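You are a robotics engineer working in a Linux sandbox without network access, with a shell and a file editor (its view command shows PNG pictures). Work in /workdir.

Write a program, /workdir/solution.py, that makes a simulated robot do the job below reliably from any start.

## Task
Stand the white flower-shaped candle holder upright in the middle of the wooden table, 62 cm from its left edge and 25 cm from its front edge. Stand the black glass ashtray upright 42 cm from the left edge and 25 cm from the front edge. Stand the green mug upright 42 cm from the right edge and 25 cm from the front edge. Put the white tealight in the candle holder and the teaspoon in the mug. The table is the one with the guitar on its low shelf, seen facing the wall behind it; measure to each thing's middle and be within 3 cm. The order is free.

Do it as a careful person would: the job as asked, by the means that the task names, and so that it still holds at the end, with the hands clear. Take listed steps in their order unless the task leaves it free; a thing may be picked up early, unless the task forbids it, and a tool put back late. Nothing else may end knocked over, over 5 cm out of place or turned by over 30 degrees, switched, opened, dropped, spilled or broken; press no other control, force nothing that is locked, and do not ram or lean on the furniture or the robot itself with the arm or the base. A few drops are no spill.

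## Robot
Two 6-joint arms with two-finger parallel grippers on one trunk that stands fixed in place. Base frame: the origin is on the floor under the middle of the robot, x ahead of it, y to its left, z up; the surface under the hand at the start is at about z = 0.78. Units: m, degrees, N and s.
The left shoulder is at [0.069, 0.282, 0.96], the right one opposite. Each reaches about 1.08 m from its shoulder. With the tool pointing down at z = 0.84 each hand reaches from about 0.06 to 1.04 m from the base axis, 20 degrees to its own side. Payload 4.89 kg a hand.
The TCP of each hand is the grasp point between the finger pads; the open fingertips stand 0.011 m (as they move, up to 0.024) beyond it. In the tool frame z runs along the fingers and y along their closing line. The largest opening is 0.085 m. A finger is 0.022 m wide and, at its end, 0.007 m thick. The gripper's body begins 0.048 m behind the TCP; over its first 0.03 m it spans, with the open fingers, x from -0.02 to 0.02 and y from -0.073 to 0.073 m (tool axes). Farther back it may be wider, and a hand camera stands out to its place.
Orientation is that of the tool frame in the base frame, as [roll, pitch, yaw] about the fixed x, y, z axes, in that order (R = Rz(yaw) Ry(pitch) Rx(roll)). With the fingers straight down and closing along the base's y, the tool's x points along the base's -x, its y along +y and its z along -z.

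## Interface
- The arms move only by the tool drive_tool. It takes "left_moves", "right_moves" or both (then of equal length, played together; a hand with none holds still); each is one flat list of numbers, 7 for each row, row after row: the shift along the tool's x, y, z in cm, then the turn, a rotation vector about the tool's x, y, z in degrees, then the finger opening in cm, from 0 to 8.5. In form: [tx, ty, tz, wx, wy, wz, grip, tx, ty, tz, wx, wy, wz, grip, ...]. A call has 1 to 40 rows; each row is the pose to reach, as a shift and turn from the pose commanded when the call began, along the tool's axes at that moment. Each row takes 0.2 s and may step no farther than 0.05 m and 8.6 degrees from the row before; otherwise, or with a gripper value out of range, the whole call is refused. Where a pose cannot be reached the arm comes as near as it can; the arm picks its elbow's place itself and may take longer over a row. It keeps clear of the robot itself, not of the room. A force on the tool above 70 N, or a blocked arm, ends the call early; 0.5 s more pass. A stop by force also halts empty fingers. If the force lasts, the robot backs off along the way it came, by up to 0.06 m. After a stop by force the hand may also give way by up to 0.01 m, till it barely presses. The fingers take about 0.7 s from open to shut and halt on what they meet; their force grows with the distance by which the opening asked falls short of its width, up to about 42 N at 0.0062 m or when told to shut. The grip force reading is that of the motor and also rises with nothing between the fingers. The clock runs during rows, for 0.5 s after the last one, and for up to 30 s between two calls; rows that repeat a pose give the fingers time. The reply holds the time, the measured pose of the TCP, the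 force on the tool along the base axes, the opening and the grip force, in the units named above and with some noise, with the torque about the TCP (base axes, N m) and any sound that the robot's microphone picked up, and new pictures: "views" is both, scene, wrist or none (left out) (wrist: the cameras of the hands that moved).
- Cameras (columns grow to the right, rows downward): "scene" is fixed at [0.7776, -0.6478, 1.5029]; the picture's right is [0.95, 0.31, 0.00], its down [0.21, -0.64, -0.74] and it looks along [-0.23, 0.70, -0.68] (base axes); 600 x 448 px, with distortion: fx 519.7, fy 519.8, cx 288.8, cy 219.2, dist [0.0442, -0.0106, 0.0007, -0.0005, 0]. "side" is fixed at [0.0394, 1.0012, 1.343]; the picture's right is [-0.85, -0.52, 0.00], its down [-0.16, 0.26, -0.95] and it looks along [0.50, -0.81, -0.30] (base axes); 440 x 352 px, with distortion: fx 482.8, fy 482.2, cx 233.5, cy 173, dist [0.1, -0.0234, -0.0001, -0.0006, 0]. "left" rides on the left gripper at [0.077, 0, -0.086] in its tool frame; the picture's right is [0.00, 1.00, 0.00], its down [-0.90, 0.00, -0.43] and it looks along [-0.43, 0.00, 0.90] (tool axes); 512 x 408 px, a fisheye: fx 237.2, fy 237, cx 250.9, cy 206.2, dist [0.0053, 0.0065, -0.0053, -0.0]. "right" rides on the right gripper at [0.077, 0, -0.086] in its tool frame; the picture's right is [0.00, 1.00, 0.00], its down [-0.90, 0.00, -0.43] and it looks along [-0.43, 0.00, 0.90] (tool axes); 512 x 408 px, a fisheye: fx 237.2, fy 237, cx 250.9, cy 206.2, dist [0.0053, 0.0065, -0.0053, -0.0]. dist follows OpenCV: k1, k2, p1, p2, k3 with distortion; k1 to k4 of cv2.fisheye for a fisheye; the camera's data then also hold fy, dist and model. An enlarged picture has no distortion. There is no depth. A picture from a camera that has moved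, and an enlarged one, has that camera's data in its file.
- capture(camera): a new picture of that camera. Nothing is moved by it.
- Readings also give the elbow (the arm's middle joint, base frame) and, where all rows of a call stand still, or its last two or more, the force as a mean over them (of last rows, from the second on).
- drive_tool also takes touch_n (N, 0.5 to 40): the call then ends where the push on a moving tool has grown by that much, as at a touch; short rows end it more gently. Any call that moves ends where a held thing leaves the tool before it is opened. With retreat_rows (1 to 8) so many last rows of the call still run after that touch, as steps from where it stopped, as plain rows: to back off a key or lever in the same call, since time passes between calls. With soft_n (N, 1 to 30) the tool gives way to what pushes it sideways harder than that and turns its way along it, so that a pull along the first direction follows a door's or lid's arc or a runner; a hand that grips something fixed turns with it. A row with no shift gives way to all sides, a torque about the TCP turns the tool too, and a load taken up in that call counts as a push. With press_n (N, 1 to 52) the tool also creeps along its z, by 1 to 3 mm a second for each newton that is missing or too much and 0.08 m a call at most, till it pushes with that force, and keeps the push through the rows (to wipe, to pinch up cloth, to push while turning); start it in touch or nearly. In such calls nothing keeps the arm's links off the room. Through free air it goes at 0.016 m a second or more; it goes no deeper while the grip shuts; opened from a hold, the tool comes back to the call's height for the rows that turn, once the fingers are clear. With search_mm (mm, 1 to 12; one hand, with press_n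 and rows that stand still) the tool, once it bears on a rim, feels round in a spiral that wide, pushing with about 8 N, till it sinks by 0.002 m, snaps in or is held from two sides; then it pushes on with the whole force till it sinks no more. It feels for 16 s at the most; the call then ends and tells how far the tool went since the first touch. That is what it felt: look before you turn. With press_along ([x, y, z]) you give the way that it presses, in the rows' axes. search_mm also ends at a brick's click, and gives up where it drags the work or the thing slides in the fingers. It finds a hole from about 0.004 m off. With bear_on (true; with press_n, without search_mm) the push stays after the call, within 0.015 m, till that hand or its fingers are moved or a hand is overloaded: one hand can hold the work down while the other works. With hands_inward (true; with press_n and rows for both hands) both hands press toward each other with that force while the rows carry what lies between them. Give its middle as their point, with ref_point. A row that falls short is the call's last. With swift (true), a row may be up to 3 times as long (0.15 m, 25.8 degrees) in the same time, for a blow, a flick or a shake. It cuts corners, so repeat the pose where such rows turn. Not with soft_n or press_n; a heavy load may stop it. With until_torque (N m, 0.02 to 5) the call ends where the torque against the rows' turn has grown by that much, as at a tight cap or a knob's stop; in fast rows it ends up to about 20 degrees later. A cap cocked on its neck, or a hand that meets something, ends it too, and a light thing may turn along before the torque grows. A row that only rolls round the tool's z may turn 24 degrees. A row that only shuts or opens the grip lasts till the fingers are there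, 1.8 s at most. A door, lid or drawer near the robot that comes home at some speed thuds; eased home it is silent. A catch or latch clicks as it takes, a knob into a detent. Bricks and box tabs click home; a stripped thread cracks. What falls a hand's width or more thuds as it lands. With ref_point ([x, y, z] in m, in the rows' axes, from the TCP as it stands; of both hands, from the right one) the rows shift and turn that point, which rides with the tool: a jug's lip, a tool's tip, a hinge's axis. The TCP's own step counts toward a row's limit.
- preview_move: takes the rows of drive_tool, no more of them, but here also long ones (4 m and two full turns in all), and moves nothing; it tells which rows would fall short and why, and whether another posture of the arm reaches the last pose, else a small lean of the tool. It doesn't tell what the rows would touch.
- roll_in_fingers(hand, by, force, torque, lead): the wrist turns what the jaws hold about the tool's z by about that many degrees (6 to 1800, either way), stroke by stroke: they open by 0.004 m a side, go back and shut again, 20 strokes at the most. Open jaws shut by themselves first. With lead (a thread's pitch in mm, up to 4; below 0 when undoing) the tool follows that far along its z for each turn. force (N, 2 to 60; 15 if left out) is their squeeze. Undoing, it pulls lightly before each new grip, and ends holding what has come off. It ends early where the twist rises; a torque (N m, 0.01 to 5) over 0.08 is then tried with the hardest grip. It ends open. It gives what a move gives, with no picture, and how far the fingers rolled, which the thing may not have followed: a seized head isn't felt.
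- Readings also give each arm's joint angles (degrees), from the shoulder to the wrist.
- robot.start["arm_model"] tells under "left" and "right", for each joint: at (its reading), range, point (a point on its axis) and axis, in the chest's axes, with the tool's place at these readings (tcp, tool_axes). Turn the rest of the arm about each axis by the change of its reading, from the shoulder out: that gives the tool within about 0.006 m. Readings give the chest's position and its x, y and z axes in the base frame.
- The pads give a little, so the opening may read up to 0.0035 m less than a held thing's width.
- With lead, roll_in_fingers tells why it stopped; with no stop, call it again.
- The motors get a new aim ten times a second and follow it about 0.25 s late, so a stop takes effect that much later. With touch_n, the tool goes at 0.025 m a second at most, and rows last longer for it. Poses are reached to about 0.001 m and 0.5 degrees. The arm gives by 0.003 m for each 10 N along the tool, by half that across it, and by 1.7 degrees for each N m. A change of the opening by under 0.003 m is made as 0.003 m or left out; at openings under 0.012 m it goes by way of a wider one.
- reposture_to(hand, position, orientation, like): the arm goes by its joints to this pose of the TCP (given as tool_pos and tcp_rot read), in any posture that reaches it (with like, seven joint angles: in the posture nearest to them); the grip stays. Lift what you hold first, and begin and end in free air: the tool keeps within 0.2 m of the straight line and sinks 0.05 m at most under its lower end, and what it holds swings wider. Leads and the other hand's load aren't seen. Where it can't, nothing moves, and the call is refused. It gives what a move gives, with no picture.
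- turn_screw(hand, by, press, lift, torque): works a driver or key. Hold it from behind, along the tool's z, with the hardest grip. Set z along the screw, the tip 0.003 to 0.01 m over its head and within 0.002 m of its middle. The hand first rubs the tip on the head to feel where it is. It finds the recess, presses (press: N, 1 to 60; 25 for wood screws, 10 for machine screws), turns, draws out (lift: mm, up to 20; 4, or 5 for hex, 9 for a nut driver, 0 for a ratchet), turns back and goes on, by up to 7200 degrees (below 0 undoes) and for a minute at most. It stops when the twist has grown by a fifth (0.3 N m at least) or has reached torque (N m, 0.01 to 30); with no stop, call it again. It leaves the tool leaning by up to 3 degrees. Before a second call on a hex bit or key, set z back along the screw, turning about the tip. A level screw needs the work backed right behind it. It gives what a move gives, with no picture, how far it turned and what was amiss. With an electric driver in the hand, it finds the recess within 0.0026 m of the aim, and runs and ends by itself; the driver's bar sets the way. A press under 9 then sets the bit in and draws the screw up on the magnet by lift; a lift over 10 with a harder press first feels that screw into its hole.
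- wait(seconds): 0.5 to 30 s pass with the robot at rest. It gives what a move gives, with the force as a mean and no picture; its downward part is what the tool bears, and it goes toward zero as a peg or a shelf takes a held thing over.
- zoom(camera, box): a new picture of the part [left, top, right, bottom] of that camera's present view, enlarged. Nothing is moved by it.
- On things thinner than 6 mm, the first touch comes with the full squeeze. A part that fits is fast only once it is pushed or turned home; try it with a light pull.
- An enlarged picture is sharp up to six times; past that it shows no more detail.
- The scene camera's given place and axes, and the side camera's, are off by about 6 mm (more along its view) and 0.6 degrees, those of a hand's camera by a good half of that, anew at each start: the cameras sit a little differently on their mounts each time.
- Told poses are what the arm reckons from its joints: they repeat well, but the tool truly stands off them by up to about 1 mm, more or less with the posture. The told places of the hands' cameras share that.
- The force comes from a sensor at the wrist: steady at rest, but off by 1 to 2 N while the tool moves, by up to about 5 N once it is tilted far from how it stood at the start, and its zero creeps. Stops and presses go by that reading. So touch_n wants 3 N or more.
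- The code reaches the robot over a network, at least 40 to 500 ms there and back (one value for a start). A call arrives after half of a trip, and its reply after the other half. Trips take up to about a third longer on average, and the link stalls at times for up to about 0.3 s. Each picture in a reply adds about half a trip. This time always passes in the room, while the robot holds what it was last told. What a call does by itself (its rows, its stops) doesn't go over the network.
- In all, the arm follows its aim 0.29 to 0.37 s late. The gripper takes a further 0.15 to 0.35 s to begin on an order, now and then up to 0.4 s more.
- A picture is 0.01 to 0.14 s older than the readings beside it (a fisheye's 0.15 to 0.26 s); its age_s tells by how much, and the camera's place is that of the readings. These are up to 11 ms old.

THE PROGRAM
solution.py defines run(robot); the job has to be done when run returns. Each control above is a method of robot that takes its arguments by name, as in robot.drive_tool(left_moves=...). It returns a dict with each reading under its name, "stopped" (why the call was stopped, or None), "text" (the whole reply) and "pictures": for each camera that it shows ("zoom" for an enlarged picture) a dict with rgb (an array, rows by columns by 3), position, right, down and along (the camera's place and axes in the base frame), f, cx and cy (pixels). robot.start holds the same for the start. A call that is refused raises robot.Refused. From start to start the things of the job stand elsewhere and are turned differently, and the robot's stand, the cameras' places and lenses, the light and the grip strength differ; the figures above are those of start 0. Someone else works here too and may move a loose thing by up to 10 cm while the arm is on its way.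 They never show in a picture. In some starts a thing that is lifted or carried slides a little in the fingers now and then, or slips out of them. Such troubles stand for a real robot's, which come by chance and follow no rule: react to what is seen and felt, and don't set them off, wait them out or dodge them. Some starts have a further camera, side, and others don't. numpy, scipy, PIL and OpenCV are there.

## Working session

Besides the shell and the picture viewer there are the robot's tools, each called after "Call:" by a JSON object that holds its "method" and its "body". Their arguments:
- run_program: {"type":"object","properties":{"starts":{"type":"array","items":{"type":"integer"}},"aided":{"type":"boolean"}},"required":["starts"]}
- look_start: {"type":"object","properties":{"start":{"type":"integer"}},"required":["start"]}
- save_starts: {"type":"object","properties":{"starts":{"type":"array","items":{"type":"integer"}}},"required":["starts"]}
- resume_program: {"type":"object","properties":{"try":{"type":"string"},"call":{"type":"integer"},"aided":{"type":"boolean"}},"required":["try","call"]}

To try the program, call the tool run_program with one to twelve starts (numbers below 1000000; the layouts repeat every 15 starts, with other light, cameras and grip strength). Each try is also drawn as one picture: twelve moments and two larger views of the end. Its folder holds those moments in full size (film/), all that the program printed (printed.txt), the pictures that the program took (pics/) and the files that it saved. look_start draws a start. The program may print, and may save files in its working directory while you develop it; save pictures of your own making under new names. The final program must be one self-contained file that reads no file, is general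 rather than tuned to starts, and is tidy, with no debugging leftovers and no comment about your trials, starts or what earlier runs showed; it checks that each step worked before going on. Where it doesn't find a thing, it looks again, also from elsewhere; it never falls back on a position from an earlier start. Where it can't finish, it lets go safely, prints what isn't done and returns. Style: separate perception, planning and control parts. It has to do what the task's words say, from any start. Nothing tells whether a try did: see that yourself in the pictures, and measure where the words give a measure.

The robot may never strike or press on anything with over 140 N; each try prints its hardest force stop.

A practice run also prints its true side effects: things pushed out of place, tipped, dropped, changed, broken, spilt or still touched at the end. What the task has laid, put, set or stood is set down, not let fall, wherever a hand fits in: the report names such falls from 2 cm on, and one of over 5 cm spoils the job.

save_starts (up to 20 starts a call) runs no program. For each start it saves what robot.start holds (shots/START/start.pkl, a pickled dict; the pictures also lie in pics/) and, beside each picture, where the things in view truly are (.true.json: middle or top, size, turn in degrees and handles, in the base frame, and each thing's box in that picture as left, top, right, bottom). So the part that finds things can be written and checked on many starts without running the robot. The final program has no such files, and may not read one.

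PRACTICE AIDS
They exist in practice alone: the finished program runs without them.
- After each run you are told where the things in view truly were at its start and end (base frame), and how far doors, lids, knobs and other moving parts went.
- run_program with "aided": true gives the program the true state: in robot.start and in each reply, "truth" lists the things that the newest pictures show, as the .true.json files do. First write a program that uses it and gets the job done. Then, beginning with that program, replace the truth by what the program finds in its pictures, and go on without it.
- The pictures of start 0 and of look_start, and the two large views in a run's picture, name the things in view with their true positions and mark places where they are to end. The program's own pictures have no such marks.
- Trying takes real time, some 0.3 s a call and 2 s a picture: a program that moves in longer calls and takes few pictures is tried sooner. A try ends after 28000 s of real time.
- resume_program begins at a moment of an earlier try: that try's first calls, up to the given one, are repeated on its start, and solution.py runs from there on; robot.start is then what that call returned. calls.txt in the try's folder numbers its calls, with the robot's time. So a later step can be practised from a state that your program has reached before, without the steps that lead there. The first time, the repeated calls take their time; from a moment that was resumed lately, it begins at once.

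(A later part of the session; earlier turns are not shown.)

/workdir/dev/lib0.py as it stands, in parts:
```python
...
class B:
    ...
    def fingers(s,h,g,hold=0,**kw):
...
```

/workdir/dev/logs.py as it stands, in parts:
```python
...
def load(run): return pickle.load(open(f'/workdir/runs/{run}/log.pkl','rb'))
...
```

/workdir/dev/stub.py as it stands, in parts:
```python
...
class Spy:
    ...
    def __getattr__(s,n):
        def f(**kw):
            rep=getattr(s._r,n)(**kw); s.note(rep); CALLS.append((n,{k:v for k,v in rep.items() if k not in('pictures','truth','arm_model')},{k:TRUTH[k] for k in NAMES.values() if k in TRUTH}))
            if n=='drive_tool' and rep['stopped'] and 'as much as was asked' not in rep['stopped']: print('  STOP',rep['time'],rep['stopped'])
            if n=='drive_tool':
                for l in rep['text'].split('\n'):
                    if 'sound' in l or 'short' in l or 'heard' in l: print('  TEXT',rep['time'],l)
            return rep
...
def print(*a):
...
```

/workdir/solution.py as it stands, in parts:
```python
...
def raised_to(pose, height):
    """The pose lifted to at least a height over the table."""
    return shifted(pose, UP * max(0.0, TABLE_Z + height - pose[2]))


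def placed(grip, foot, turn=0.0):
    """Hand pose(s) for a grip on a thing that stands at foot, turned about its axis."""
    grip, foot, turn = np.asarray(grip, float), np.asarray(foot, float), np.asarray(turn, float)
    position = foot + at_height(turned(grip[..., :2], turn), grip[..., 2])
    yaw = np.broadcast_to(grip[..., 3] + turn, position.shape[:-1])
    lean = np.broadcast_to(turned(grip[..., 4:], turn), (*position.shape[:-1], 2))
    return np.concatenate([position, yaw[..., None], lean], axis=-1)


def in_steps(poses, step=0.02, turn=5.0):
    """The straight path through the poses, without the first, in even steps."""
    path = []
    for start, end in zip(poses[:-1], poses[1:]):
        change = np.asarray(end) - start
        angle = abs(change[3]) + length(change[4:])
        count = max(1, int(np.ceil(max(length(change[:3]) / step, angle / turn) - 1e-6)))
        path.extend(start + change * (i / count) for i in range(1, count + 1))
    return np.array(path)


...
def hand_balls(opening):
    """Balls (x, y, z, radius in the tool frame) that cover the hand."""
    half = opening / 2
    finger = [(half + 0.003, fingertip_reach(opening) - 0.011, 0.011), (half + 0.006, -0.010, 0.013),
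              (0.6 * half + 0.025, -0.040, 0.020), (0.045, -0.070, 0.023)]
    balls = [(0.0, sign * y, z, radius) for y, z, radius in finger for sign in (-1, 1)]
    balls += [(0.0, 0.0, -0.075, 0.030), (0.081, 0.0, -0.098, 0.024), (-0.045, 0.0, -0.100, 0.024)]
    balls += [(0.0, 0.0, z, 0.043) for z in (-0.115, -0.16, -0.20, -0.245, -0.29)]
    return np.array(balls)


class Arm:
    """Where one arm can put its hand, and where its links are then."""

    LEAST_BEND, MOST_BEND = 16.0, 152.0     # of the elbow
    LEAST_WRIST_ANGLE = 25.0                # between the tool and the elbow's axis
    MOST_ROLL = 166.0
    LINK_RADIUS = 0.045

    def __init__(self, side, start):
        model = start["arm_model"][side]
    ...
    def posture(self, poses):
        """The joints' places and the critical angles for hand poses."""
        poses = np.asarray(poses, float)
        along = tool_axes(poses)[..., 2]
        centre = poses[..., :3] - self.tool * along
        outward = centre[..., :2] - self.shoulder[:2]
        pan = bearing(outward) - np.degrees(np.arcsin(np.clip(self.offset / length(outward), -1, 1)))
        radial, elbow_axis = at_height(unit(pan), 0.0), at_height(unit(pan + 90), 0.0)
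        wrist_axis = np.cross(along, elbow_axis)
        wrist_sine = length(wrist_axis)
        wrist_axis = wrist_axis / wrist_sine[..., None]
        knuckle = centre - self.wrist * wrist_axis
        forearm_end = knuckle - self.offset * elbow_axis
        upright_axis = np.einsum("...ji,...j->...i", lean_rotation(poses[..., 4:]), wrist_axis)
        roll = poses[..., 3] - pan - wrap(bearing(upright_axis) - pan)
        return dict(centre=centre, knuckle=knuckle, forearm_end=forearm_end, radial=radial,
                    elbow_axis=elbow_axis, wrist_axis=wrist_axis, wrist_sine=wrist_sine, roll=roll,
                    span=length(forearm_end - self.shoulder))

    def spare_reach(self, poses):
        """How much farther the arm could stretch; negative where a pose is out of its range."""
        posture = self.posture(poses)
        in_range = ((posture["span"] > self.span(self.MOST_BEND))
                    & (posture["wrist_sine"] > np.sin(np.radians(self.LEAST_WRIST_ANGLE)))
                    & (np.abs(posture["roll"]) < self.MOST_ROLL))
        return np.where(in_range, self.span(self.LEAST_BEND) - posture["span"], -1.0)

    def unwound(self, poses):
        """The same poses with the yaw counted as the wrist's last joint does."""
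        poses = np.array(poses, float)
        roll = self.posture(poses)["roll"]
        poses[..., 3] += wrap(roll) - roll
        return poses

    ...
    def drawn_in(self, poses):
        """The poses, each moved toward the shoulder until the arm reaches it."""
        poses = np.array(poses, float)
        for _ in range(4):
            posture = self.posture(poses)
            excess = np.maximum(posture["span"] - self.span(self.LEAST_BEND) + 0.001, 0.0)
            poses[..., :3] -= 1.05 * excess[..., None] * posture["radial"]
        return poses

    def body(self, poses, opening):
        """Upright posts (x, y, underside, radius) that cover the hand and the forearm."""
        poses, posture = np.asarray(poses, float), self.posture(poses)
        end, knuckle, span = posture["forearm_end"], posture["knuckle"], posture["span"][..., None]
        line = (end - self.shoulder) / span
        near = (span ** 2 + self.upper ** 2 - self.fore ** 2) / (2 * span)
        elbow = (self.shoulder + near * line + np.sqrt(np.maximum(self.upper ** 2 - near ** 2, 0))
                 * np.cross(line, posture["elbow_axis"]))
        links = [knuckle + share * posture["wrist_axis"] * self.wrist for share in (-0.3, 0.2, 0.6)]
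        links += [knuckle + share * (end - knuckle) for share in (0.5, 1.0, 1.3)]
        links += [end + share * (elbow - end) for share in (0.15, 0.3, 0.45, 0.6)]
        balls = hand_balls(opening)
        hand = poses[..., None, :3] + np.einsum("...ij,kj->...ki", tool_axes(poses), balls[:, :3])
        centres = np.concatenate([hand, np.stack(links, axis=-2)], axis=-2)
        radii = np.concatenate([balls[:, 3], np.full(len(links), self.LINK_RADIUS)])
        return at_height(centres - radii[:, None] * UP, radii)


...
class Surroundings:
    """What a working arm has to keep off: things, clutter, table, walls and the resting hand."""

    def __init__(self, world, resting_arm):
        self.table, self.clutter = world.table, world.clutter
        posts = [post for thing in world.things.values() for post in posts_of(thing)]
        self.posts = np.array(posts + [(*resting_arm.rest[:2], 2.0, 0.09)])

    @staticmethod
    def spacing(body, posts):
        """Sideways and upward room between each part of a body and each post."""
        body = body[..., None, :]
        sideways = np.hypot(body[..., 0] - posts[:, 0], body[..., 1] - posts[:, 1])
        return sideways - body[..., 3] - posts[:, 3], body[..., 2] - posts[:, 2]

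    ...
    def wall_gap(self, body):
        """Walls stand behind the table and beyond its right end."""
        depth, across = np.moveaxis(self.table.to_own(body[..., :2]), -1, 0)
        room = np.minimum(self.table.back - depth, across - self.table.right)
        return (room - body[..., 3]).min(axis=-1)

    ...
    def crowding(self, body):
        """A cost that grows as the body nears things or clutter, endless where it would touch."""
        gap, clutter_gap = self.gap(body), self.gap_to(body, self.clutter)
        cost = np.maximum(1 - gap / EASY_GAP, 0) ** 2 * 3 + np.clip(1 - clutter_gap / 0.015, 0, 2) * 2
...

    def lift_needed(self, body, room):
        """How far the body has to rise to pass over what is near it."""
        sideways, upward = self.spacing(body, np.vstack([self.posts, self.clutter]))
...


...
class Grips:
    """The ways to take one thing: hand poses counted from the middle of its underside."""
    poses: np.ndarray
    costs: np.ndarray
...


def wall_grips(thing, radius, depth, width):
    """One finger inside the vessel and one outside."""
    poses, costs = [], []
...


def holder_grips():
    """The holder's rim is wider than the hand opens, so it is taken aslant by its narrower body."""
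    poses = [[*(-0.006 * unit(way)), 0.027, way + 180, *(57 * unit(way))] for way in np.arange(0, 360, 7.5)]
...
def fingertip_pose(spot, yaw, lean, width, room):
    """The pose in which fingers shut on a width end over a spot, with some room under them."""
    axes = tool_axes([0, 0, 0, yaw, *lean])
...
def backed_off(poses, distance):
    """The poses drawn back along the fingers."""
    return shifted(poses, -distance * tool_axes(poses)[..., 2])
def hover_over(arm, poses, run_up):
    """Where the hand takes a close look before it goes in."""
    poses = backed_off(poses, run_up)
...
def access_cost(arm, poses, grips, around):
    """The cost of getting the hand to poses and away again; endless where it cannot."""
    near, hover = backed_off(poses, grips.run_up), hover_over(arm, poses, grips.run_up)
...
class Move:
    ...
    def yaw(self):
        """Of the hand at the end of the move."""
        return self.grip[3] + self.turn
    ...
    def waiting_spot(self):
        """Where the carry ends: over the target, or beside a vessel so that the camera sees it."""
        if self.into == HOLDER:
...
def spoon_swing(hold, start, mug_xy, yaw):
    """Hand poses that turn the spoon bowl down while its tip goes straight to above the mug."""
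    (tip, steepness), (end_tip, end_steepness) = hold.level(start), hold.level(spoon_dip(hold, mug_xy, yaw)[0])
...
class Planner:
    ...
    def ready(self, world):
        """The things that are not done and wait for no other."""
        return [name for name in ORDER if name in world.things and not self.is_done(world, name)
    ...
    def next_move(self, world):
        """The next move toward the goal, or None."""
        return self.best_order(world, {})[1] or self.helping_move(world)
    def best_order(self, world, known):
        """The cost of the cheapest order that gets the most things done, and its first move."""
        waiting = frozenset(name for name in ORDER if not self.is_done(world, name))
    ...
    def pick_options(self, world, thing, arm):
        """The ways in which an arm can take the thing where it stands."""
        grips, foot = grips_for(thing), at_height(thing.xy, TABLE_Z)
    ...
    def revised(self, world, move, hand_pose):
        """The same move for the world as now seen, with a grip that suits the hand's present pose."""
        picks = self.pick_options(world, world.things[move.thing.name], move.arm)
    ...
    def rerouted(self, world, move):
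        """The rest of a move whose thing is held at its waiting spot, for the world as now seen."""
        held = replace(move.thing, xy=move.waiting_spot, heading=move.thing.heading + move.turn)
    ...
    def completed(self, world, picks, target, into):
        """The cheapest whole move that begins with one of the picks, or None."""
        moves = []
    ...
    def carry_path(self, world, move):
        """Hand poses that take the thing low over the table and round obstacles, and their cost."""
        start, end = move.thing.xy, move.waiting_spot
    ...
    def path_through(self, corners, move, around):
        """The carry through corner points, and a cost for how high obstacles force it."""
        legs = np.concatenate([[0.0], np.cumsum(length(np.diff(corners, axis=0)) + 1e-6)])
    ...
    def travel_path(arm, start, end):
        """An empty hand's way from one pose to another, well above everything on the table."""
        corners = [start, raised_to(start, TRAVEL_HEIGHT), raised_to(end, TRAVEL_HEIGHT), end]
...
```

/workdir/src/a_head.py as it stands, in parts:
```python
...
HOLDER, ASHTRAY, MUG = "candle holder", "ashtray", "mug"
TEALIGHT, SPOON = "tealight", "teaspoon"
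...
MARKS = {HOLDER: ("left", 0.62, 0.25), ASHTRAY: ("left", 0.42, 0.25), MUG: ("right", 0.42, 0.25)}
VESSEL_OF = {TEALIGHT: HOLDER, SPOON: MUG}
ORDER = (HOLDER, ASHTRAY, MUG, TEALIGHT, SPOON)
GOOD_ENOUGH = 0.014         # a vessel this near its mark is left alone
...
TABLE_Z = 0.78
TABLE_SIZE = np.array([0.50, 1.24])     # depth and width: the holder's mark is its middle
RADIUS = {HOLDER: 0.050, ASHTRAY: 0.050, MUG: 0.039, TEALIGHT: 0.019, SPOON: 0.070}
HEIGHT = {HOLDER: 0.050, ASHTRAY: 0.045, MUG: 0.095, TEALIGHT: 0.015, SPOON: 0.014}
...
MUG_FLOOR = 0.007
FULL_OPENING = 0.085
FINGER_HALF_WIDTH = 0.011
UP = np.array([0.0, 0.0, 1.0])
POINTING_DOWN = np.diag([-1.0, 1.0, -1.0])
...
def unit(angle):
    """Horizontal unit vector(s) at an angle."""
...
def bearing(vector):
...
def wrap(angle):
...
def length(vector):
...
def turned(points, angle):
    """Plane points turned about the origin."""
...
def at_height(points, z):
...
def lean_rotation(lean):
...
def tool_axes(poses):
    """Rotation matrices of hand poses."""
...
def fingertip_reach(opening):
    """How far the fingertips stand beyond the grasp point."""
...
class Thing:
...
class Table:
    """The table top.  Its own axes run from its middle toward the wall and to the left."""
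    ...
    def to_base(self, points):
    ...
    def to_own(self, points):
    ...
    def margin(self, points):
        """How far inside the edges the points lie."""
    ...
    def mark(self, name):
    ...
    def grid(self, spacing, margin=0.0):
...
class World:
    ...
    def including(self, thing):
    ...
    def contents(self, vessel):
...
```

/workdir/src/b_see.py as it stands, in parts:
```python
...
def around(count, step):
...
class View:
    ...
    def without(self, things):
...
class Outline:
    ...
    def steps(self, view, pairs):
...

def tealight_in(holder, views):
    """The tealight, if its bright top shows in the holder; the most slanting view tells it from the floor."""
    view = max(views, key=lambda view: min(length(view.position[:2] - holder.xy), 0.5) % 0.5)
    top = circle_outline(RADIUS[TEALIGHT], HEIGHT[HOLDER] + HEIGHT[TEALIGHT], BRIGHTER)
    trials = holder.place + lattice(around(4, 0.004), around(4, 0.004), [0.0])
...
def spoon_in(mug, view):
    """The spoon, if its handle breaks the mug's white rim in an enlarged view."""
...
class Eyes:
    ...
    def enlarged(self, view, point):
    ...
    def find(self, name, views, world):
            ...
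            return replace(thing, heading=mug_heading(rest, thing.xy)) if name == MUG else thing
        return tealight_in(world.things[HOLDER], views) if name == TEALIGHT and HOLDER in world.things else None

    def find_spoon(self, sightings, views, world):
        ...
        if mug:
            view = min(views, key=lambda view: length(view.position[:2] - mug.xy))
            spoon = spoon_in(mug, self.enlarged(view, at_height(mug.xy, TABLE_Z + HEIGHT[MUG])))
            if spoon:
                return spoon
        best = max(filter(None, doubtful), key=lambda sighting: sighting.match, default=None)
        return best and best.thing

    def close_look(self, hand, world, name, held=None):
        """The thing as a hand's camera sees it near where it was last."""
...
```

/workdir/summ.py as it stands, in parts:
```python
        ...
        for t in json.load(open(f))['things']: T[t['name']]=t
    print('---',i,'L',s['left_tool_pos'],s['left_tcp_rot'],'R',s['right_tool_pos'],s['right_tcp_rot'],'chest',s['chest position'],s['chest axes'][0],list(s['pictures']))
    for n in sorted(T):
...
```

```bash
cd /workdir && python3 - <<'E'
s=open('src/b_see.py').read()
s=s.replace('''def tealight_in(holder, views):
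    """The tealight, if its bright top shows in the holder; the most slanting view tells it from the floor."""
    view = max(views, key=lambda view: min(length(view.position[:2] - holder.xy), 0.5) % 0.5)
''','''def nearest(views, thing):
    return min(views, key=lambda view: length(view.position[:2] - thing.xy))


def tealight_in(holder, view):
    """The tealight, if its bright top shows in the holder."""
''')
s=s.replace('''        return tealight_in(world.things[HOLDER], views) if name == TEALIGHT and HOLDER in world.things else None
''','''        holder = world.things.get(HOLDER)
        return tealight_in(holder, nearest(views, holder)) if name == TEALIGHT and holder else None
''')
s=s.replace('''        if mug:
            view = min(views, key=lambda view: length(view.position[:2] - mug.xy))
            spoon = spoon_in(mug, self.enlarged(view, at_height(mug.xy, TABLE_Z + HEIGHT[MUG])))
            if spoon:
                return spoon
        best = max(filter(None, doubtful), key=lambda sighting: sighting.match, default=None)
        return best and best.thing
''','''        in_mug = mug and spoon_in(mug, self.enlarged(nearest(views, mug), at_height(mug.xy, TABLE_Z + HEIGHT[MUG])))
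        best = max(filter(None, doubtful), key=lambda sighting: sighting.match, default=None)
        return in_mug or (best and best.thing)
''')
open('src/b_see.py','w').write(s)
E
cat > src/c_plan.py <<'E'
# ============================================================================
# Planning
# ============================================================================

CARRY_HEIGHT = 0.02         # between a carried thing and the table
HOVER_HEIGHT = 0.14         # of the grasp point over the table, for a close look
TRAVEL_HEIGHT = 0.22
LEAST_GAP = 0.006           # between the robot and anything it is not to touch
EASY_GAP = 0.03

# Where the cameras look from, as (distance before the table's middle, distance to the arm's side).
LOOKOUTS = ((0.16, 0.27), (0.02, 0.40), (0.26, 0.17))


def shifted(poses, offset):
    return np.asarray(poses, float) + np.concatenate([offset, np.zeros_like(offset)], axis=-1)


def raised_to(pose, height):
    """The pose lifted to at least a height over the table."""
    return shifted(pose, UP * max(0.0, TABLE_Z + height - pose[2]))


def backed_off(poses, distance):
    """The poses drawn back along the fingers."""
    return shifted(poses, -distance * tool_axes(poses)[..., 2])


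def placed(grip, foot, turn=0.0):
    """Hand pose(s) for a grip on a thing that stands at foot, turned about its axis."""
    grip, foot, turn = np.asarray(grip, float), np.asarray(foot, float), np.asarray(turn, float)
    position = foot + at_height(turned(grip[..., :2], turn), grip[..., 2])
    yaw = np.broadcast_to(grip[..., 3] + turn, position.shape[:-1])
    lean = np.broadcast_to(turned(grip[..., 4:], turn), (*position.shape[:-1], 2))
    return np.concatenate([position, yaw[..., None], lean], axis=-1)


def in_steps(poses, step=0.02, turn=5.0):
    """The straight path through the poses, without the first, in even steps."""
    path = []
    for start, end in zip(poses[:-1], poses[1:]):
        change = np.asarray(end) - start
        angle = abs(change[3]) + length(change[4:])
        count = max(1, int(np.ceil(max(length(change[:3]) / step, angle / turn) - 1e-6)))
        path.extend(start + change * (i / count) for i in range(1, count + 1))
    return np.array(path)


# ---- the arms and what is in their way --------------------------------------

def hand_balls(opening):
    """Balls (x, y, z, radius in the tool frame) that cover the hand."""
    half = opening / 2
    finger = [(half + 0.003, fingertip_reach(opening) - 0.011, 0.011), (half + 0.006, -0.010, 0.013),
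              (0.6 * half + 0.025, -0.040, 0.020), (0.045, -0.070, 0.023)]
    balls = [(0.0, sign * y, z, radius) for y, z, radius in finger for sign in (-1, 1)]
    balls += [(0.0, 0.0, -0.075, 0.030), (0.081, 0.0, -0.098, 0.024), (-0.045, 0.0, -0.100, 0.024)]
    balls += [(0.0, 0.0, z, 0.043) for z in (-0.115, -0.16, -0.20, -0.245, -0.29)]
    return np.array(balls)


class Arm:
    """Where one arm can put its hand, and where its links are then."""

    LEAST_BEND, MOST_BEND = 16.0, 152.0     # of the elbow
    LEAST_WRIST_ANGLE = 25.0                # between the tool and the elbow's axis
    MOST_ROLL = 166.0
    LINK_RADIUS = 0.045

    def __init__(self, side, start):
        model = start["arm_model"][side]
        points, axes = np.array(model["point"]), np.array(model["axis"])

        def apart(a, b, axis):
            return length(np.cross(a - b, axis))

        self.side = side
        self.shoulder = start["chest position"] + np.array(start["chest axes"]).T @ points[0]
        self.upper = apart(points[3], points[1], axes[1])
        self.fore = apart(points[4], points[3], axes[1])
        self.offset = (points[5] - points[0]) @ axes[1]
        self.wrist = apart(points[6], points[5], axes[6])
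        self.tool = apart(np.array(model["tcp"]), points[5], axes[5])
        self.rest = np.array([self.shoulder[0] + 0.36, 1.4 * self.shoulder[1], TABLE_Z + 0.38, 0, 0, 0])

    def span(self, bend):
        cos = np.cos(np.radians(bend))
        return np.sqrt(self.upper ** 2 + self.fore ** 2 + 2 * self.upper * self.fore * cos)

    def posture(self, poses):
        """The joints' places and the critical angles for hand poses."""
        poses = np.asarray(poses, float)
        along = tool_axes(poses)[..., 2]
        centre = poses[..., :3] - self.tool * along
        outward = centre[..., :2] - self.shoulder[:2]
        pan = bearing(outward) - np.degrees(np.arcsin(np.clip(self.offset / length(outward), -1, 1)))
        radial, elbow_axis = at_height(unit(pan), 0.0), at_height(unit(pan + 90), 0.0)
        wrist_axis = np.cross(along, elbow_axis)
        wrist_sine = length(wrist_axis)
        wrist_axis = wrist_axis / wrist_sine[..., None]
        knuckle = centre - self.wrist * wrist_axis
        forearm_end = knuckle - self.offset * elbow_axis
        upright_axis = np.einsum("...ji,...j->...i", lean_rotation(poses[..., 4:]), wrist_axis)
        roll = poses[..., 3] - pan - wrap(bearing(upright_axis) - pan)
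        return dict(knuckle=knuckle, forearm_end=forearm_end, radial=radial, elbow_axis=elbow_axis,
                    wrist_axis=wrist_axis, wrist_sine=wrist_sine, roll=roll,
                    span=length(forearm_end - self.shoulder))

    def spare_reach(self, poses):
        """How much farther the arm could stretch; negative where a pose is out of its range."""
        posture = self.posture(poses)
        in_range = ((posture["span"] > self.span(self.MOST_BEND))
                    & (posture["wrist_sine"] > np.sin(np.radians(self.LEAST_WRIST_ANGLE)))
                    & (np.abs(posture["roll"]) < self.MOST_ROLL))
        return np.where(in_range, self.span(self.LEAST_BEND) - posture["span"], -1.0)

    def unwound(self, poses):
        """The same poses with the yaw counted as the wrist's last joint does."""
        poses = np.array(poses, float)
        roll = self.posture(poses)["roll"]
        poses[..., 3] += wrap(roll) - roll
        return poses

    def pose_of(self, position, axes):
        along = axes[:, 2]
        lean = along[:2] / np.sinc(np.arccos(np.clip(-along[2], -1, 1)) / np.pi) * 180 / np.pi
        upright = lean_rotation(lean).T @ axes @ POINTING_DOWN
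        return self.unwound([*position, bearing(upright[:2, 0]), *lean])

    def drawn_in(self, poses):
        """The poses, each moved toward the shoulder until the arm reaches it."""
        poses = np.array(poses, float)
        for _ in range(4):
            posture = self.posture(poses)
            excess = np.maximum(posture["span"] - self.span(self.LEAST_BEND) + 0.001, 0.0)
            poses[..., :3] -= 1.05 * excess[..., None] * posture["radial"]
        return poses

    def body(self, poses, opening):
        """Upright posts (x, y, underside, radius) that cover the hand and the forearm."""
        poses, posture = np.asarray(poses, float), self.posture(poses)
        end, knuckle, span = posture["forearm_end"], posture["knuckle"], posture["span"][..., None]
        line = (end - self.shoulder) / span
        near = (span ** 2 + self.upper ** 2 - self.fore ** 2) / (2 * span)
        elbow = (self.shoulder + near * line + np.sqrt(np.maximum(self.upper ** 2 - near ** 2, 0))
                 * np.cross(line, posture["elbow_axis"]))
        links = [knuckle + share * posture["wrist_axis"] * self.wrist for share in (-0.3, 0.2, 0.6)]
        links += [knuckle + share * (end - knuckle) for share in (0.5, 1.0, 1.3)]
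        links += [end + share * (elbow - end) for share in (0.15, 0.3, 0.45, 0.6)]
        balls = hand_balls(opening)
        hand = poses[..., None, :3] + np.einsum("...ij,kj->...ki", tool_axes(poses), balls[:, :3])
        centres = np.concatenate([hand, np.stack(links, axis=-2)], axis=-2)
        radii = np.concatenate([balls[:, 3], np.full(len(links), self.LINK_RADIUS)])
        return at_height(centres - radii[:, None] * UP, radii)

    def travel_path(self, start, end):
        """An empty hand's way from one pose to another, well above everything on the table."""
        corners = [start, raised_to(start, TRAVEL_HEIGHT), raised_to(end, TRAVEL_HEIGHT), end]
        corners = [start] + [b for a, b in zip(corners, corners[1:]) if length(b - a) > 1e-6]
        return self.drawn_in(in_steps(corners, 0.04, 7.5)) if len(corners) > 1 else np.array([end])

    def lookout(self, table, station):
        """The pose from which the camera looks over the arm's half of the table, or ahead if none is known."""
        table = table or Table(np.array([self.shoulder[0] + 0.72, 0.0]), 0.0)
        xy = table.to_base(np.array(station) * [-1, np.sign(self.shoulder[1])])
        return self.drawn_in([*xy, TABLE_Z + 0.40, table.yaw, *(12 * unit(table.yaw))])

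    def hover_over(self, poses, run_up):
        """Where the hand takes a close look before it goes in."""
        poses = backed_off(poses, run_up)
        poses[..., 2] = np.maximum(poses[..., 2] + 0.02, TABLE_Z + HOVER_HEIGHT)
        return self.drawn_in(poses)


class Surroundings:
    """What a working arm has to keep off: things, clutter, table, walls and the resting hand."""

    def __init__(self, world, resting_arm):
        self.table, self.clutter = world.table, world.clutter
        self.posts = np.vstack([[*resting_arm.rest[:2], 2.0, 0.09], *(thing.posts for thing in world.things.values())])

    @staticmethod
    def spacing(body, posts):
        """Sideways and upward room between each part of a body and each post."""
        body = body[..., None, :]
        sideways = np.hypot(body[..., 0] - posts[:, 0], body[..., 1] - posts[:, 1])
        return sideways - body[..., 3] - posts[:, 3], body[..., 2] - posts[:, 2]

    def gap_to(self, body, posts):
        return np.maximum(*self.spacing(body, posts)).min(axis=(-1, -2), initial=1.0)

    def wall_gap(self, body):
        """Walls stand behind the table and beyond its right end."""
        room = (TABLE_SIZE / 2 - self.table.to_own(body[..., :2]) * [1, -1]).min(axis=-1)
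        return (room - body[..., 3]).min(axis=-1)

    def table_gap(self, body):
        """Room between the table top and all but the fingers, which have to come close."""
        room = np.maximum(body[..., 2] - TABLE_Z, -self.table.margin(body[..., :2]) - body[..., 3])
        return np.where(body[..., 3] > 0.023, room, 1.0).min(axis=-1)

    def crowding(self, body):
        """A cost that grows as the body nears things or clutter, endless where it would touch."""
        gap = np.min([self.gap_to(body, self.posts), self.wall_gap(body), self.table_gap(body)], axis=0)
        cost = 3 * np.maximum(1 - gap / EASY_GAP, 0) ** 2
        cost = cost + 2 * np.clip(1 - self.gap_to(body, self.clutter) / 0.015, 0, 2)
        return np.where(gap < LEAST_GAP, np.inf, cost)

    def lift_needed(self, body, room):
        """How far the body has to rise to pass over what is near it."""
        sideways, upward = self.spacing(body, np.vstack([self.posts, self.clutter]))
        return np.where(sideways < room, 0.018 - upward, 0.0).max(axis=(-1, -2), initial=0.0)

    def access_cost(self, arm, poses, grips):
        """The cost of getting the hand to poses and away again; endless where it cannot."""
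        near, hover = backed_off(poses, grips.run_up), arm.hover_over(poses, grips.run_up)
        stages = np.stack([poses, shifted(poses, UP * CARRY_HEIGHT), near, (near + hover) / 2, hover])
        spare, roll = arm.spare_reach(stages), arm.posture(poses)["roll"]
        cost = self.crowding(arm.body(stages, grips.opening)).max(axis=0)
        cost = cost + np.maximum(1 - spare[:3].min(axis=0) / 0.04, 0) + (roll / 170) ** 6
        return np.where(spare.min(axis=0) < 0, np.inf, cost)


# ---- grips --------------------------------------------------------------------

@dataclass
class Grips:
    """The ways to take one thing: hand poses counted from the middle of its underside."""
    poses: np.ndarray
    costs: np.ndarray
    opening: float          # of the fingers on the way in and out
    width: tuple            # the range of the opening when they hold it
    run_up: float = 0.05    # length of the last straight stretch along the fingers
    ease: float = None      # for a flat thing: the fingers feel for the table and rise by this before they shut
    slack: float = None     # for a tapering thing: the fingers may not follow it farther than this


def wall_grips(thing, radius, depth, width):
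    """One finger inside the vessel and one outside."""
    poses, costs = [], []
    for way, side, slant in product(np.arange(0, 360, 15.0), (-90, 90), (0, -20, 20)):
        if thing.name != MUG or abs(wrap(way - thing.heading)) >= 55:
            lean = slant * unit(way + 90)
            poses.append([*(radius * unit(way) - np.radians(lean) * 0.010), HEIGHT[thing.name] - depth,
                          way + side, *lean])
            costs.append(abs(slant) / 10)
    return Grips(np.array(poses), np.array(costs), 0.036, width)


def holder_grips():
    """The holder's rim is wider than the hand opens, so it is taken aslant by its narrower body."""
    poses = [[*(-0.006 * unit(way)), 0.027, way + 180, *(57 * unit(way))] for way in np.arange(0, 360, 7.5)]
    return Grips(np.array(poses), np.zeros(len(poses)), FULL_OPENING, (0.066, 0.081), run_up=0.075, slack=0.003)


def fingertip_pose(spot, yaw, lean, width, room):
    """The pose in which fingers shut on a width end over a spot, with some room under them."""
    axes = tool_axes([0, 0, 0, yaw, *lean])
    corner = FINGER_HALF_WIDTH * abs(axes[2, 0]) + (width / 2 + 0.007) * abs(axes[2, 1])
    return [*(at_height(spot, room + corner) - axes[:, 2] * fingertip_reach(width)), yaw, *lean]


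def tealight_grips():
    options = list(product(np.arange(0, 360, 15.0), (0, -12, 12, -24, 24)))
    poses = [fingertip_pose([0, 0], yaw, slant * unit(yaw), 0.038, 0.003) for yaw, slant in options]
    costs = [abs(slant) / 8 for _, slant in options]
    return Grips(np.array(poses), np.array(costs), 0.060, (0.033, 0.042), ease=0.006)


def spoon_grips(thing):
    """Across the handle, best where it arches off the table and with the fingers leaning toward the bowl."""
    # (lean toward the bowl, distance behind the spoon's middle, cost)
    styles = [(18, 0.017, 0.0), (33, 0.016, 0.1), (0, 0.021, 0.3), (-12, 0.022, 1.0), (-25, 0.020, 1.5),
              (0, 0.038, 2.5), (18, 0.036, 2.5)]
    poses, costs = [], []
    for (slant, behind, cost), sideways, askew, facing in product(styles, (0, -12, 12), (0, -9, 9), (180, 0)):
        heading = thing.heading + askew
        lean = turned([slant, sideways], heading)
        poses.append(fingertip_pose(-behind * unit(thing.heading), heading + facing, lean, 0.008, 0.001))
        costs.append(cost + abs(sideways) / 8 + abs(askew) / 15)
    return Grips(np.array(poses), np.array(costs), 0.028, (0.0015, 0.013), ease=0.001)


def grips_for(thing):
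    if thing.name == MUG:
        return wall_grips(thing, 0.037, 0.008, (0.002, 0.011))
    if thing.name == ASHTRAY:
        return wall_grips(thing, 0.043, 0.002, (0.008, 0.020))
    if thing.name == HOLDER:
        return holder_grips()
    return tealight_grips() if thing.name == TEALIGHT else spoon_grips(thing)


# ---- moves --------------------------------------------------------------------

@dataclass
class Goal:
    """Where a thing is to come: into its vessel, or with its middle to a spot, there perhaps with a heading."""
    into: str = None
    spot: np.ndarray = None
    heading: float = None


@dataclass
class Move:
    """Take a thing with one arm and bring it to a goal."""
    thing: Thing
    goal: Goal
    arm: Arm
    grips: Grips
    grip: np.ndarray            # the chosen hand pose, counted from the thing
    cost: float
    target: np.ndarray = None   # where the thing's axis ends
    turn: float = 0.0           # by which the thing is turned on the way
    path: np.ndarray = None     # of the hand, from over the pick to over the waiting spot

    @property
    def pick_pose(self):
        return placed(self.grip, at_height(self.thing.xy, TABLE_Z))

    @property
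    def place_pose(self):
        return placed(self.grip, at_height(self.target, TABLE_Z + HEIGHT.get(self.goal.into, 0.0)), self.turn)

    @property
    def yaw(self):
        """Of the hand at the end of the move."""
        return self.grip[3] + self.turn

    @property
    def waiting_spot(self):
        """Where the carry ends: over the target, or beside a vessel so that the camera sees it."""
        if self.goal.into == HOLDER:
            return self.target + 0.05 * unit(self.yaw)
        if self.goal.into == MUG:
            side = unit(self.yaw + 90)
            return self.target + 0.095 * side * (1 if (self.thing.xy - self.target) @ side > 0 else -1)
        return self.target

    def load_posts(self, feet, turns):
        """Posts (x, y, underside, radius) that cover the thing with its foot at several places."""
        posts = replace(self.thing, xy=np.zeros(2)).posts
        xy = feet[:, None, :2] + turned(posts[None, :, :2], turns[:, None])
        return at_height(at_height(xy, feet[:, None, 2]), posts[:, 3])

    def is_like(self, other):
        """Whether both take the thing with the same arm, at the same part and from the same side."""
        def in_own_frame(move):
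            grip = backed_off(move.grip, -fingertip_reach(move.grips.width[1]))
            return placed(grip, np.zeros(3), -move.thing.heading if move.thing.name == SPOON else 0.0)

        if (self.thing.name, self.arm.side) != (other.thing.name, other.arm.side):
            return False
        change = in_own_frame(self) - in_own_frame(other)
        return length(change[:2]) < 0.012 and abs(wrap(change[3])) < 25

    def outcome(self, world):
        for name in world.contents(self.thing.name):
            world = world.including(Thing(name, self.target, world.things[name].heading + self.turn, True))
        return world.including(Thing(self.thing.name, self.target, self.thing.heading + self.turn, bool(self.goal.into)))


class SpoonDip:
    """How a held spoon is stood into the mug: the hand tips over until the bowl points down."""

    def __init__(self, move):
        axes, way = tool_axes(move.grip), at_height(unit(move.thing.heading), 0.0)
        self.tip = axes.T @ (way * RADIUS[SPOON] + UP * 0.009 - move.grip[:3]) * [1, 0, 1]
        self.droop = bearing((axes.T @ way)[::2])       # of the spoon under an upright hand
        self.yaw, self.mug_xy = move.yaw, move.target
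        way, rim = unit(self.yaw), TABLE_Z + HEIGHT[MUG]
        self.near_rim = at_height(self.mug_xy - 0.037 * way, rim)
        self.over = self.pose(at_height(self.mug_xy, rim + 0.02), 72)
        self.inside = self.pose(at_height(self.mug_xy - 0.004 * way, rim - 0.035), 72)
        self.bottom = self.pose(at_height(self.mug_xy - 0.017 * way, TABLE_Z + MUG_FLOOR), 70)

    def pose(self, tip, steepness):
        """The hand pose that puts the spoon's tip at a point, pointing down at a steepness."""
        pose = np.array([0, 0, 0, self.yaw, *((steepness - self.droop) * unit(self.yaw))])
        return shifted(pose, tip - tool_axes(pose) @ self.tip)

    def tip_at(self, pose):
        return pose[:3] + tool_axes(pose) @ self.tip

    def rim_room(self):
        """Between the fingers and the mug's rim when the spoon stands on the floor."""
        return (self.near_rim - self.bottom[:3]) @ tool_axes(self.bottom)[:, 0] - FINGER_HALF_WIDTH

    def swing(self, start):
        """Hand poses that turn the spoon bowl down while its tip goes straight to above the mug."""
        tips = np.linspace(self.tip_at(start), self.tip_at(self.over), 19)
        steepnesses = np.linspace(start[4:] @ unit(self.yaw) + self.droop, 72, 19)
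        return np.array([self.pose(tip, steepness) for tip, steepness in zip(tips[1:], steepnesses[1:])])


class Planner:
    MOVES_TRIED = 12

    def __init__(self, arms):
        self.arms = arms
        self.failures = []      # moves that went wrong; their like is shunned

    def other(self, arm):
        return self.arms["right" if arm.side == "left" else "left"]

    def surroundings(self, world, arm, *left_out):
        return Surroundings(world.without(*left_out), self.other(arm))

    # ---- what to do next ------------------------------------------------------

    @staticmethod
    def is_done(world, name, allowance=GOOD_ENOUGH):
        thing = world.things.get(name)
        if thing is None:
            return False
        return thing.inside if name in VESSEL_OF else length(thing.middle - world.table.mark(name)) < allowance

    def ready(self, world):
        """The things that are not done and wait for no other."""
        return [name for name in ORDER if name in world.things and not self.is_done(world, name)
                and (name in MARKS or self.is_done(world, VESSEL_OF[name]))]

    def next_move(self, world):
        """The next move toward the goal, or None."""
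        return self.best_order(world, {})[1] or self.helping_move(world)

    def best_order(self, world, known):
        """The cost of the cheapest order that gets the most things done, and its first move."""
        waiting = frozenset(name for name in ORDER if not self.is_done(world, name))
        if waiting not in known:
            best = (100.0 * len(waiting), None)
            for name in self.ready(world):
                move = self.final_move(world, name)
                if move:
                    cost = move.cost + self.best_order(move.outcome(world), known)[0]
                    best = (cost, move) if cost < best[0] - 0.1 else best
            known[waiting] = best
        return known[waiting]

    def final_move(self, world, name):
        goal = Goal(into=VESSEL_OF[name]) if name in VESSEL_OF else Goal(spot=world.table.mark(name))
        return self.best_move(world, name, goal)

    def helping_move(self, world):
        """Bring a thing to where it can be handled, or set one aside that is in the way."""
        for name in self.ready(world):
            in_the_way = [other for other in reversed(ORDER)
                          if other in world.things and other not in (name, VESSEL_OF.get(name))
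                          and not world.things[other].inside
                          and self.final_move(world.without(other, *world.contents(other)), name)]
            for other in sorted([name, *in_the_way], key=lambda other: self.is_done(world, other)):
                options = list(islice(self.parking_moves(world, other, name), 8))
                if options:
                    return min(options, key=lambda move: move.cost)
        return None

    def parking_moves(self, world, name, for_name):
        """Moves of a thing to free spots, the nearest first, after which for_name can be finished."""
        thing, table = world.things[name], world.table
        if not any(self.pick_options(world, name, Goal(), arm) for arm in self.arms.values()):
            return
        spots = table.grid(0.06, RADIUS[name] + 0.04)
        spots = spots[np.abs(table.to_own(spots)[:, 1]) < 0.35]
        for xy in [table.mark(vessel) for vessel in MARKS if vessel != name] + list(world.clutter[:, :2]):
            spots = spots[length(spots - xy) > RADIUS[name] + 0.075]
        headings = thing.heading + np.array([0, -60, 60, -110, 110]) if name == SPOON else [None]
        for spot, heading in product(spots[np.argsort(length(spots - thing.xy))][:40], headings):
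            move = self.best_move(world, name, Goal(spot=spot, heading=heading))
            then = move and self.final_move(move.outcome(world), for_name)
            if then:
                yield replace(move, cost=move.cost + 2 * then.cost)

    # ---- one move -------------------------------------------------------------

    def best_move(self, world, name, goal):
        picks = [pick for arm in self.arms.values() for pick in self.pick_options(world, name, goal, arm)]
        return self.completed(world, picks)

    def revised(self, world, move, hand_pose):
        """The same move for the world as now seen, with a grip that suits the hand's present pose."""
        picks = self.pick_options(world, move.thing.name, move.goal, move.arm)
        for pick in picks:
            pick.cost += np.abs(pick.grip[3:] - hand_pose[3:]).sum() / 20
        return self.completed(world, picks)

    def rerouted(self, world, move):
        """The rest of a move whose thing is held at its waiting spot, for the world as now seen."""
        held = replace(move.thing, xy=move.waiting_spot, heading=move.thing.heading + move.turn)
        grip = placed(move.grip, np.zeros(3), move.turn)
        return self.completed(world, [Move(held, move.goal, move.arm, move.grips, grip, 0.0)])

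    def pick_options(self, world, name, goal, arm):
        """The ways in which an arm can take the thing where it stands."""
        thing = world.things[name]
        grips, foot = grips_for(thing), at_height(thing.xy, TABLE_Z)
        poses = arm.unwound(placed(grips.poses, foot))
        costs = self.surroundings(world, arm, name).access_cost(arm, poses, grips) + grips.costs
        picks = [Move(thing, goal, arm, grips, shifted(pose, -foot), cost)
                 for pose, cost in zip(poses, costs) if np.isfinite(cost)]
        for pick, failure in product(picks, self.failures):
            pick.cost += 1.5 * pick.is_like(failure)
        return picks

    def completed(self, world, picks):
        """The cheapest whole move that begins with one of the picks, or None."""
        moves = []
        for pick in sorted(picks, key=lambda move: move.cost):
            if len(moves) >= self.MOVES_TRIED and pick.cost >= moves[self.MOVES_TRIED - 1].cost:
                break
            options = self.dip_options(world, pick) if pick.goal.into == MUG else self.place_options(world, pick)
            options = [replace(move, cost=move.cost + abs(move.turn) / 150) for move in options]
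            moves += sorted(options, key=lambda move: move.cost)[:4]
            moves.sort(key=lambda move: move.cost)
        best = None
        for move in moves[:self.MOVES_TRIED]:
            if best and move.cost > best.cost - 0.2:
                break
            path, strain = self.carry_path(world, move)
            if path is not None and (not best or move.cost + strain < best.cost):
                best = replace(move, path=path, cost=move.cost + strain)
        return best

    def place_options(self, world, pick):
        """The pick completed by each turn with which the thing can be set down at its goal."""
        thing, goal = pick.thing, pick.goal
        turns = around(8, 15.0) if goal.heading is None else np.array([wrap(goal.heading - thing.heading)])
        spot = world.things[goal.into].xy if goal.into else goal.spot
        targets = np.array([2 * spot - Thing(thing.name, spot, thing.heading + turn).middle for turn in turns])
        feet = at_height(targets, TABLE_Z + HEIGHT.get(goal.into, 0.0))
        room = self.surroundings(world, pick.arm, thing.name, goal.into, *world.contents(thing.name))
        costs = pick.cost + room.access_cost(pick.arm, placed(pick.grip, feet, turns), pick.grips)
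        if not goal.into:
            costs = costs + room.crowding(pick.load_posts(feet + UP * EASY_GAP * 0, turns))
        return [replace(pick, target=target, turn=turn, cost=cost)
                for target, turn, cost in zip(targets, turns, costs) if np.isfinite(cost)]

    def dip_options(self, world, pick):
        """The pick completed by each turn with which the spoon can be stood into the mug."""
        arm, mug = pick.arm, world.things[MUG]
        moves = [replace(pick, target=mug.xy, turn=yaw - pick.grip[3]) for yaw in around(8, 15.0)]
        dip = SpoonDip(moves[8])
        if abs(dip.droop) > 90 or dip.rim_room() < -0.006:
            return []
        axis = at_height(mug.xy, 0.0)
        stages = shifted([dip.over, dip.inside, dip.bottom, backed_off(dip.bottom, pick.grips.run_up)], -axis)
        poses = placed(stages[:, None], axis, around(8, 15.0))
        room, body = self.surroundings(world, arm, SPOON, MUG), arm.body(poses, pick.grips.opening)
        costs = pick.cost + room.crowding(body).max(axis=0) + 2 * (1 - arm.posture(poses[0])["wrist_sine"])
        is_free = (arm.spare_reach(poses) > 0) & (room.gap_to(body, mug.posts[1:]) > LEAST_GAP)
        return [replace(move, cost=cost)
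                for move, cost, free in zip(moves, costs, is_free.all(axis=0)) if free and np.isfinite(cost)]

    # ---- the carry ------------------------------------------------------------

    def carry_path(self, world, move):
        """Hand poses that take the thing low over the table and round obstacles, and their cost."""
        start, end = move.thing.xy, move.waiting_spot
        vias = np.vstack([(start + end) / 2, world.table.grid(0.055, 0.05)])
        detours = 3 * (length(vias - start) + length(vias - end) - length(end - start))
        room = self.surroundings(world, move.arm, move.thing.name, *world.contents(move.thing.name))
        best_path, best_cost = None, np.inf
        for index in np.argsort(detours)[:80]:
            if detours[index] >= best_cost - 0.02:
                break
            path, strain = self.path_through([start, vias[index], end], move, room)
            if detours[index] + strain < best_cost:
                best_path, best_cost = path, detours[index] + strain
        return best_path, best_cost

    @staticmethod
    def path_through(corners, move, room):
        """The carry through corner points, and a cost for how high obstacles force it."""
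        legs = np.concatenate([[0.0], np.cumsum(length(np.diff(corners, axis=0)) + 1e-6)])
        count = int(np.ceil(max(legs[-1] / 0.012, abs(move.turn) / 3.5, 2)))
        done = np.linspace(0, legs[-1], count + 1)
        to_go = legs[-1] - done
        xy = np.stack([np.interp(done, legs, axis) for axis in np.transpose(corners)], axis=-1)
        height = np.full(count + 1, CARRY_HEIGHT)
        if move.goal.into:
            height = np.maximum(height, HEIGHT[move.goal.into] + 0.02 - np.maximum(to_go - 0.05, 0))
        feet, turns = at_height(xy, TABLE_Z + height), move.turn * done / legs[-1]
        poses = placed(move.grip, feet, turns)
        body = np.concatenate([move.arm.body(poses, move.grips.width[1]), move.load_posts(feet, turns)], axis=-2)
        berth = np.minimum(LEAST_GAP / 2 + np.minimum(done, to_go) / 4, 0.02)
        needed = room.lift_needed(body, berth[:, None, None])
        steps_away = np.abs(np.arange(count + 1)[:, None] - np.arange(count + 1))
        lift = (needed - 0.012 * np.maximum(steps_away - 1, 0)).max(axis=1)
        poses[:, 2] += lift
        if lift.max() > 0.12 or move.arm.spare_reach(poses).min() < 0 or room.wall_gap(body).min() < 0:
            return None, np.inf
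        return poses, 30 * lift.max() + 150 * lift.mean() * legs[-1]


E
python3 - <<'E'
import pickle,numpy as np
s=pickle.load(open('/workdir/shots/0/start.pkl','rb')); print(np.round(s['arm_model']['left']['point'],3))
E
```

```text
[[0.06  0.42  0.   ]
 [0.069 0.282 0.   ]
 [0.069 0.282 0.   ]
 [0.163 0.42  0.412]
 [0.552 0.446 0.372]
 [0.561 0.32  0.372]
 [0.661 0.326 0.272]]
```

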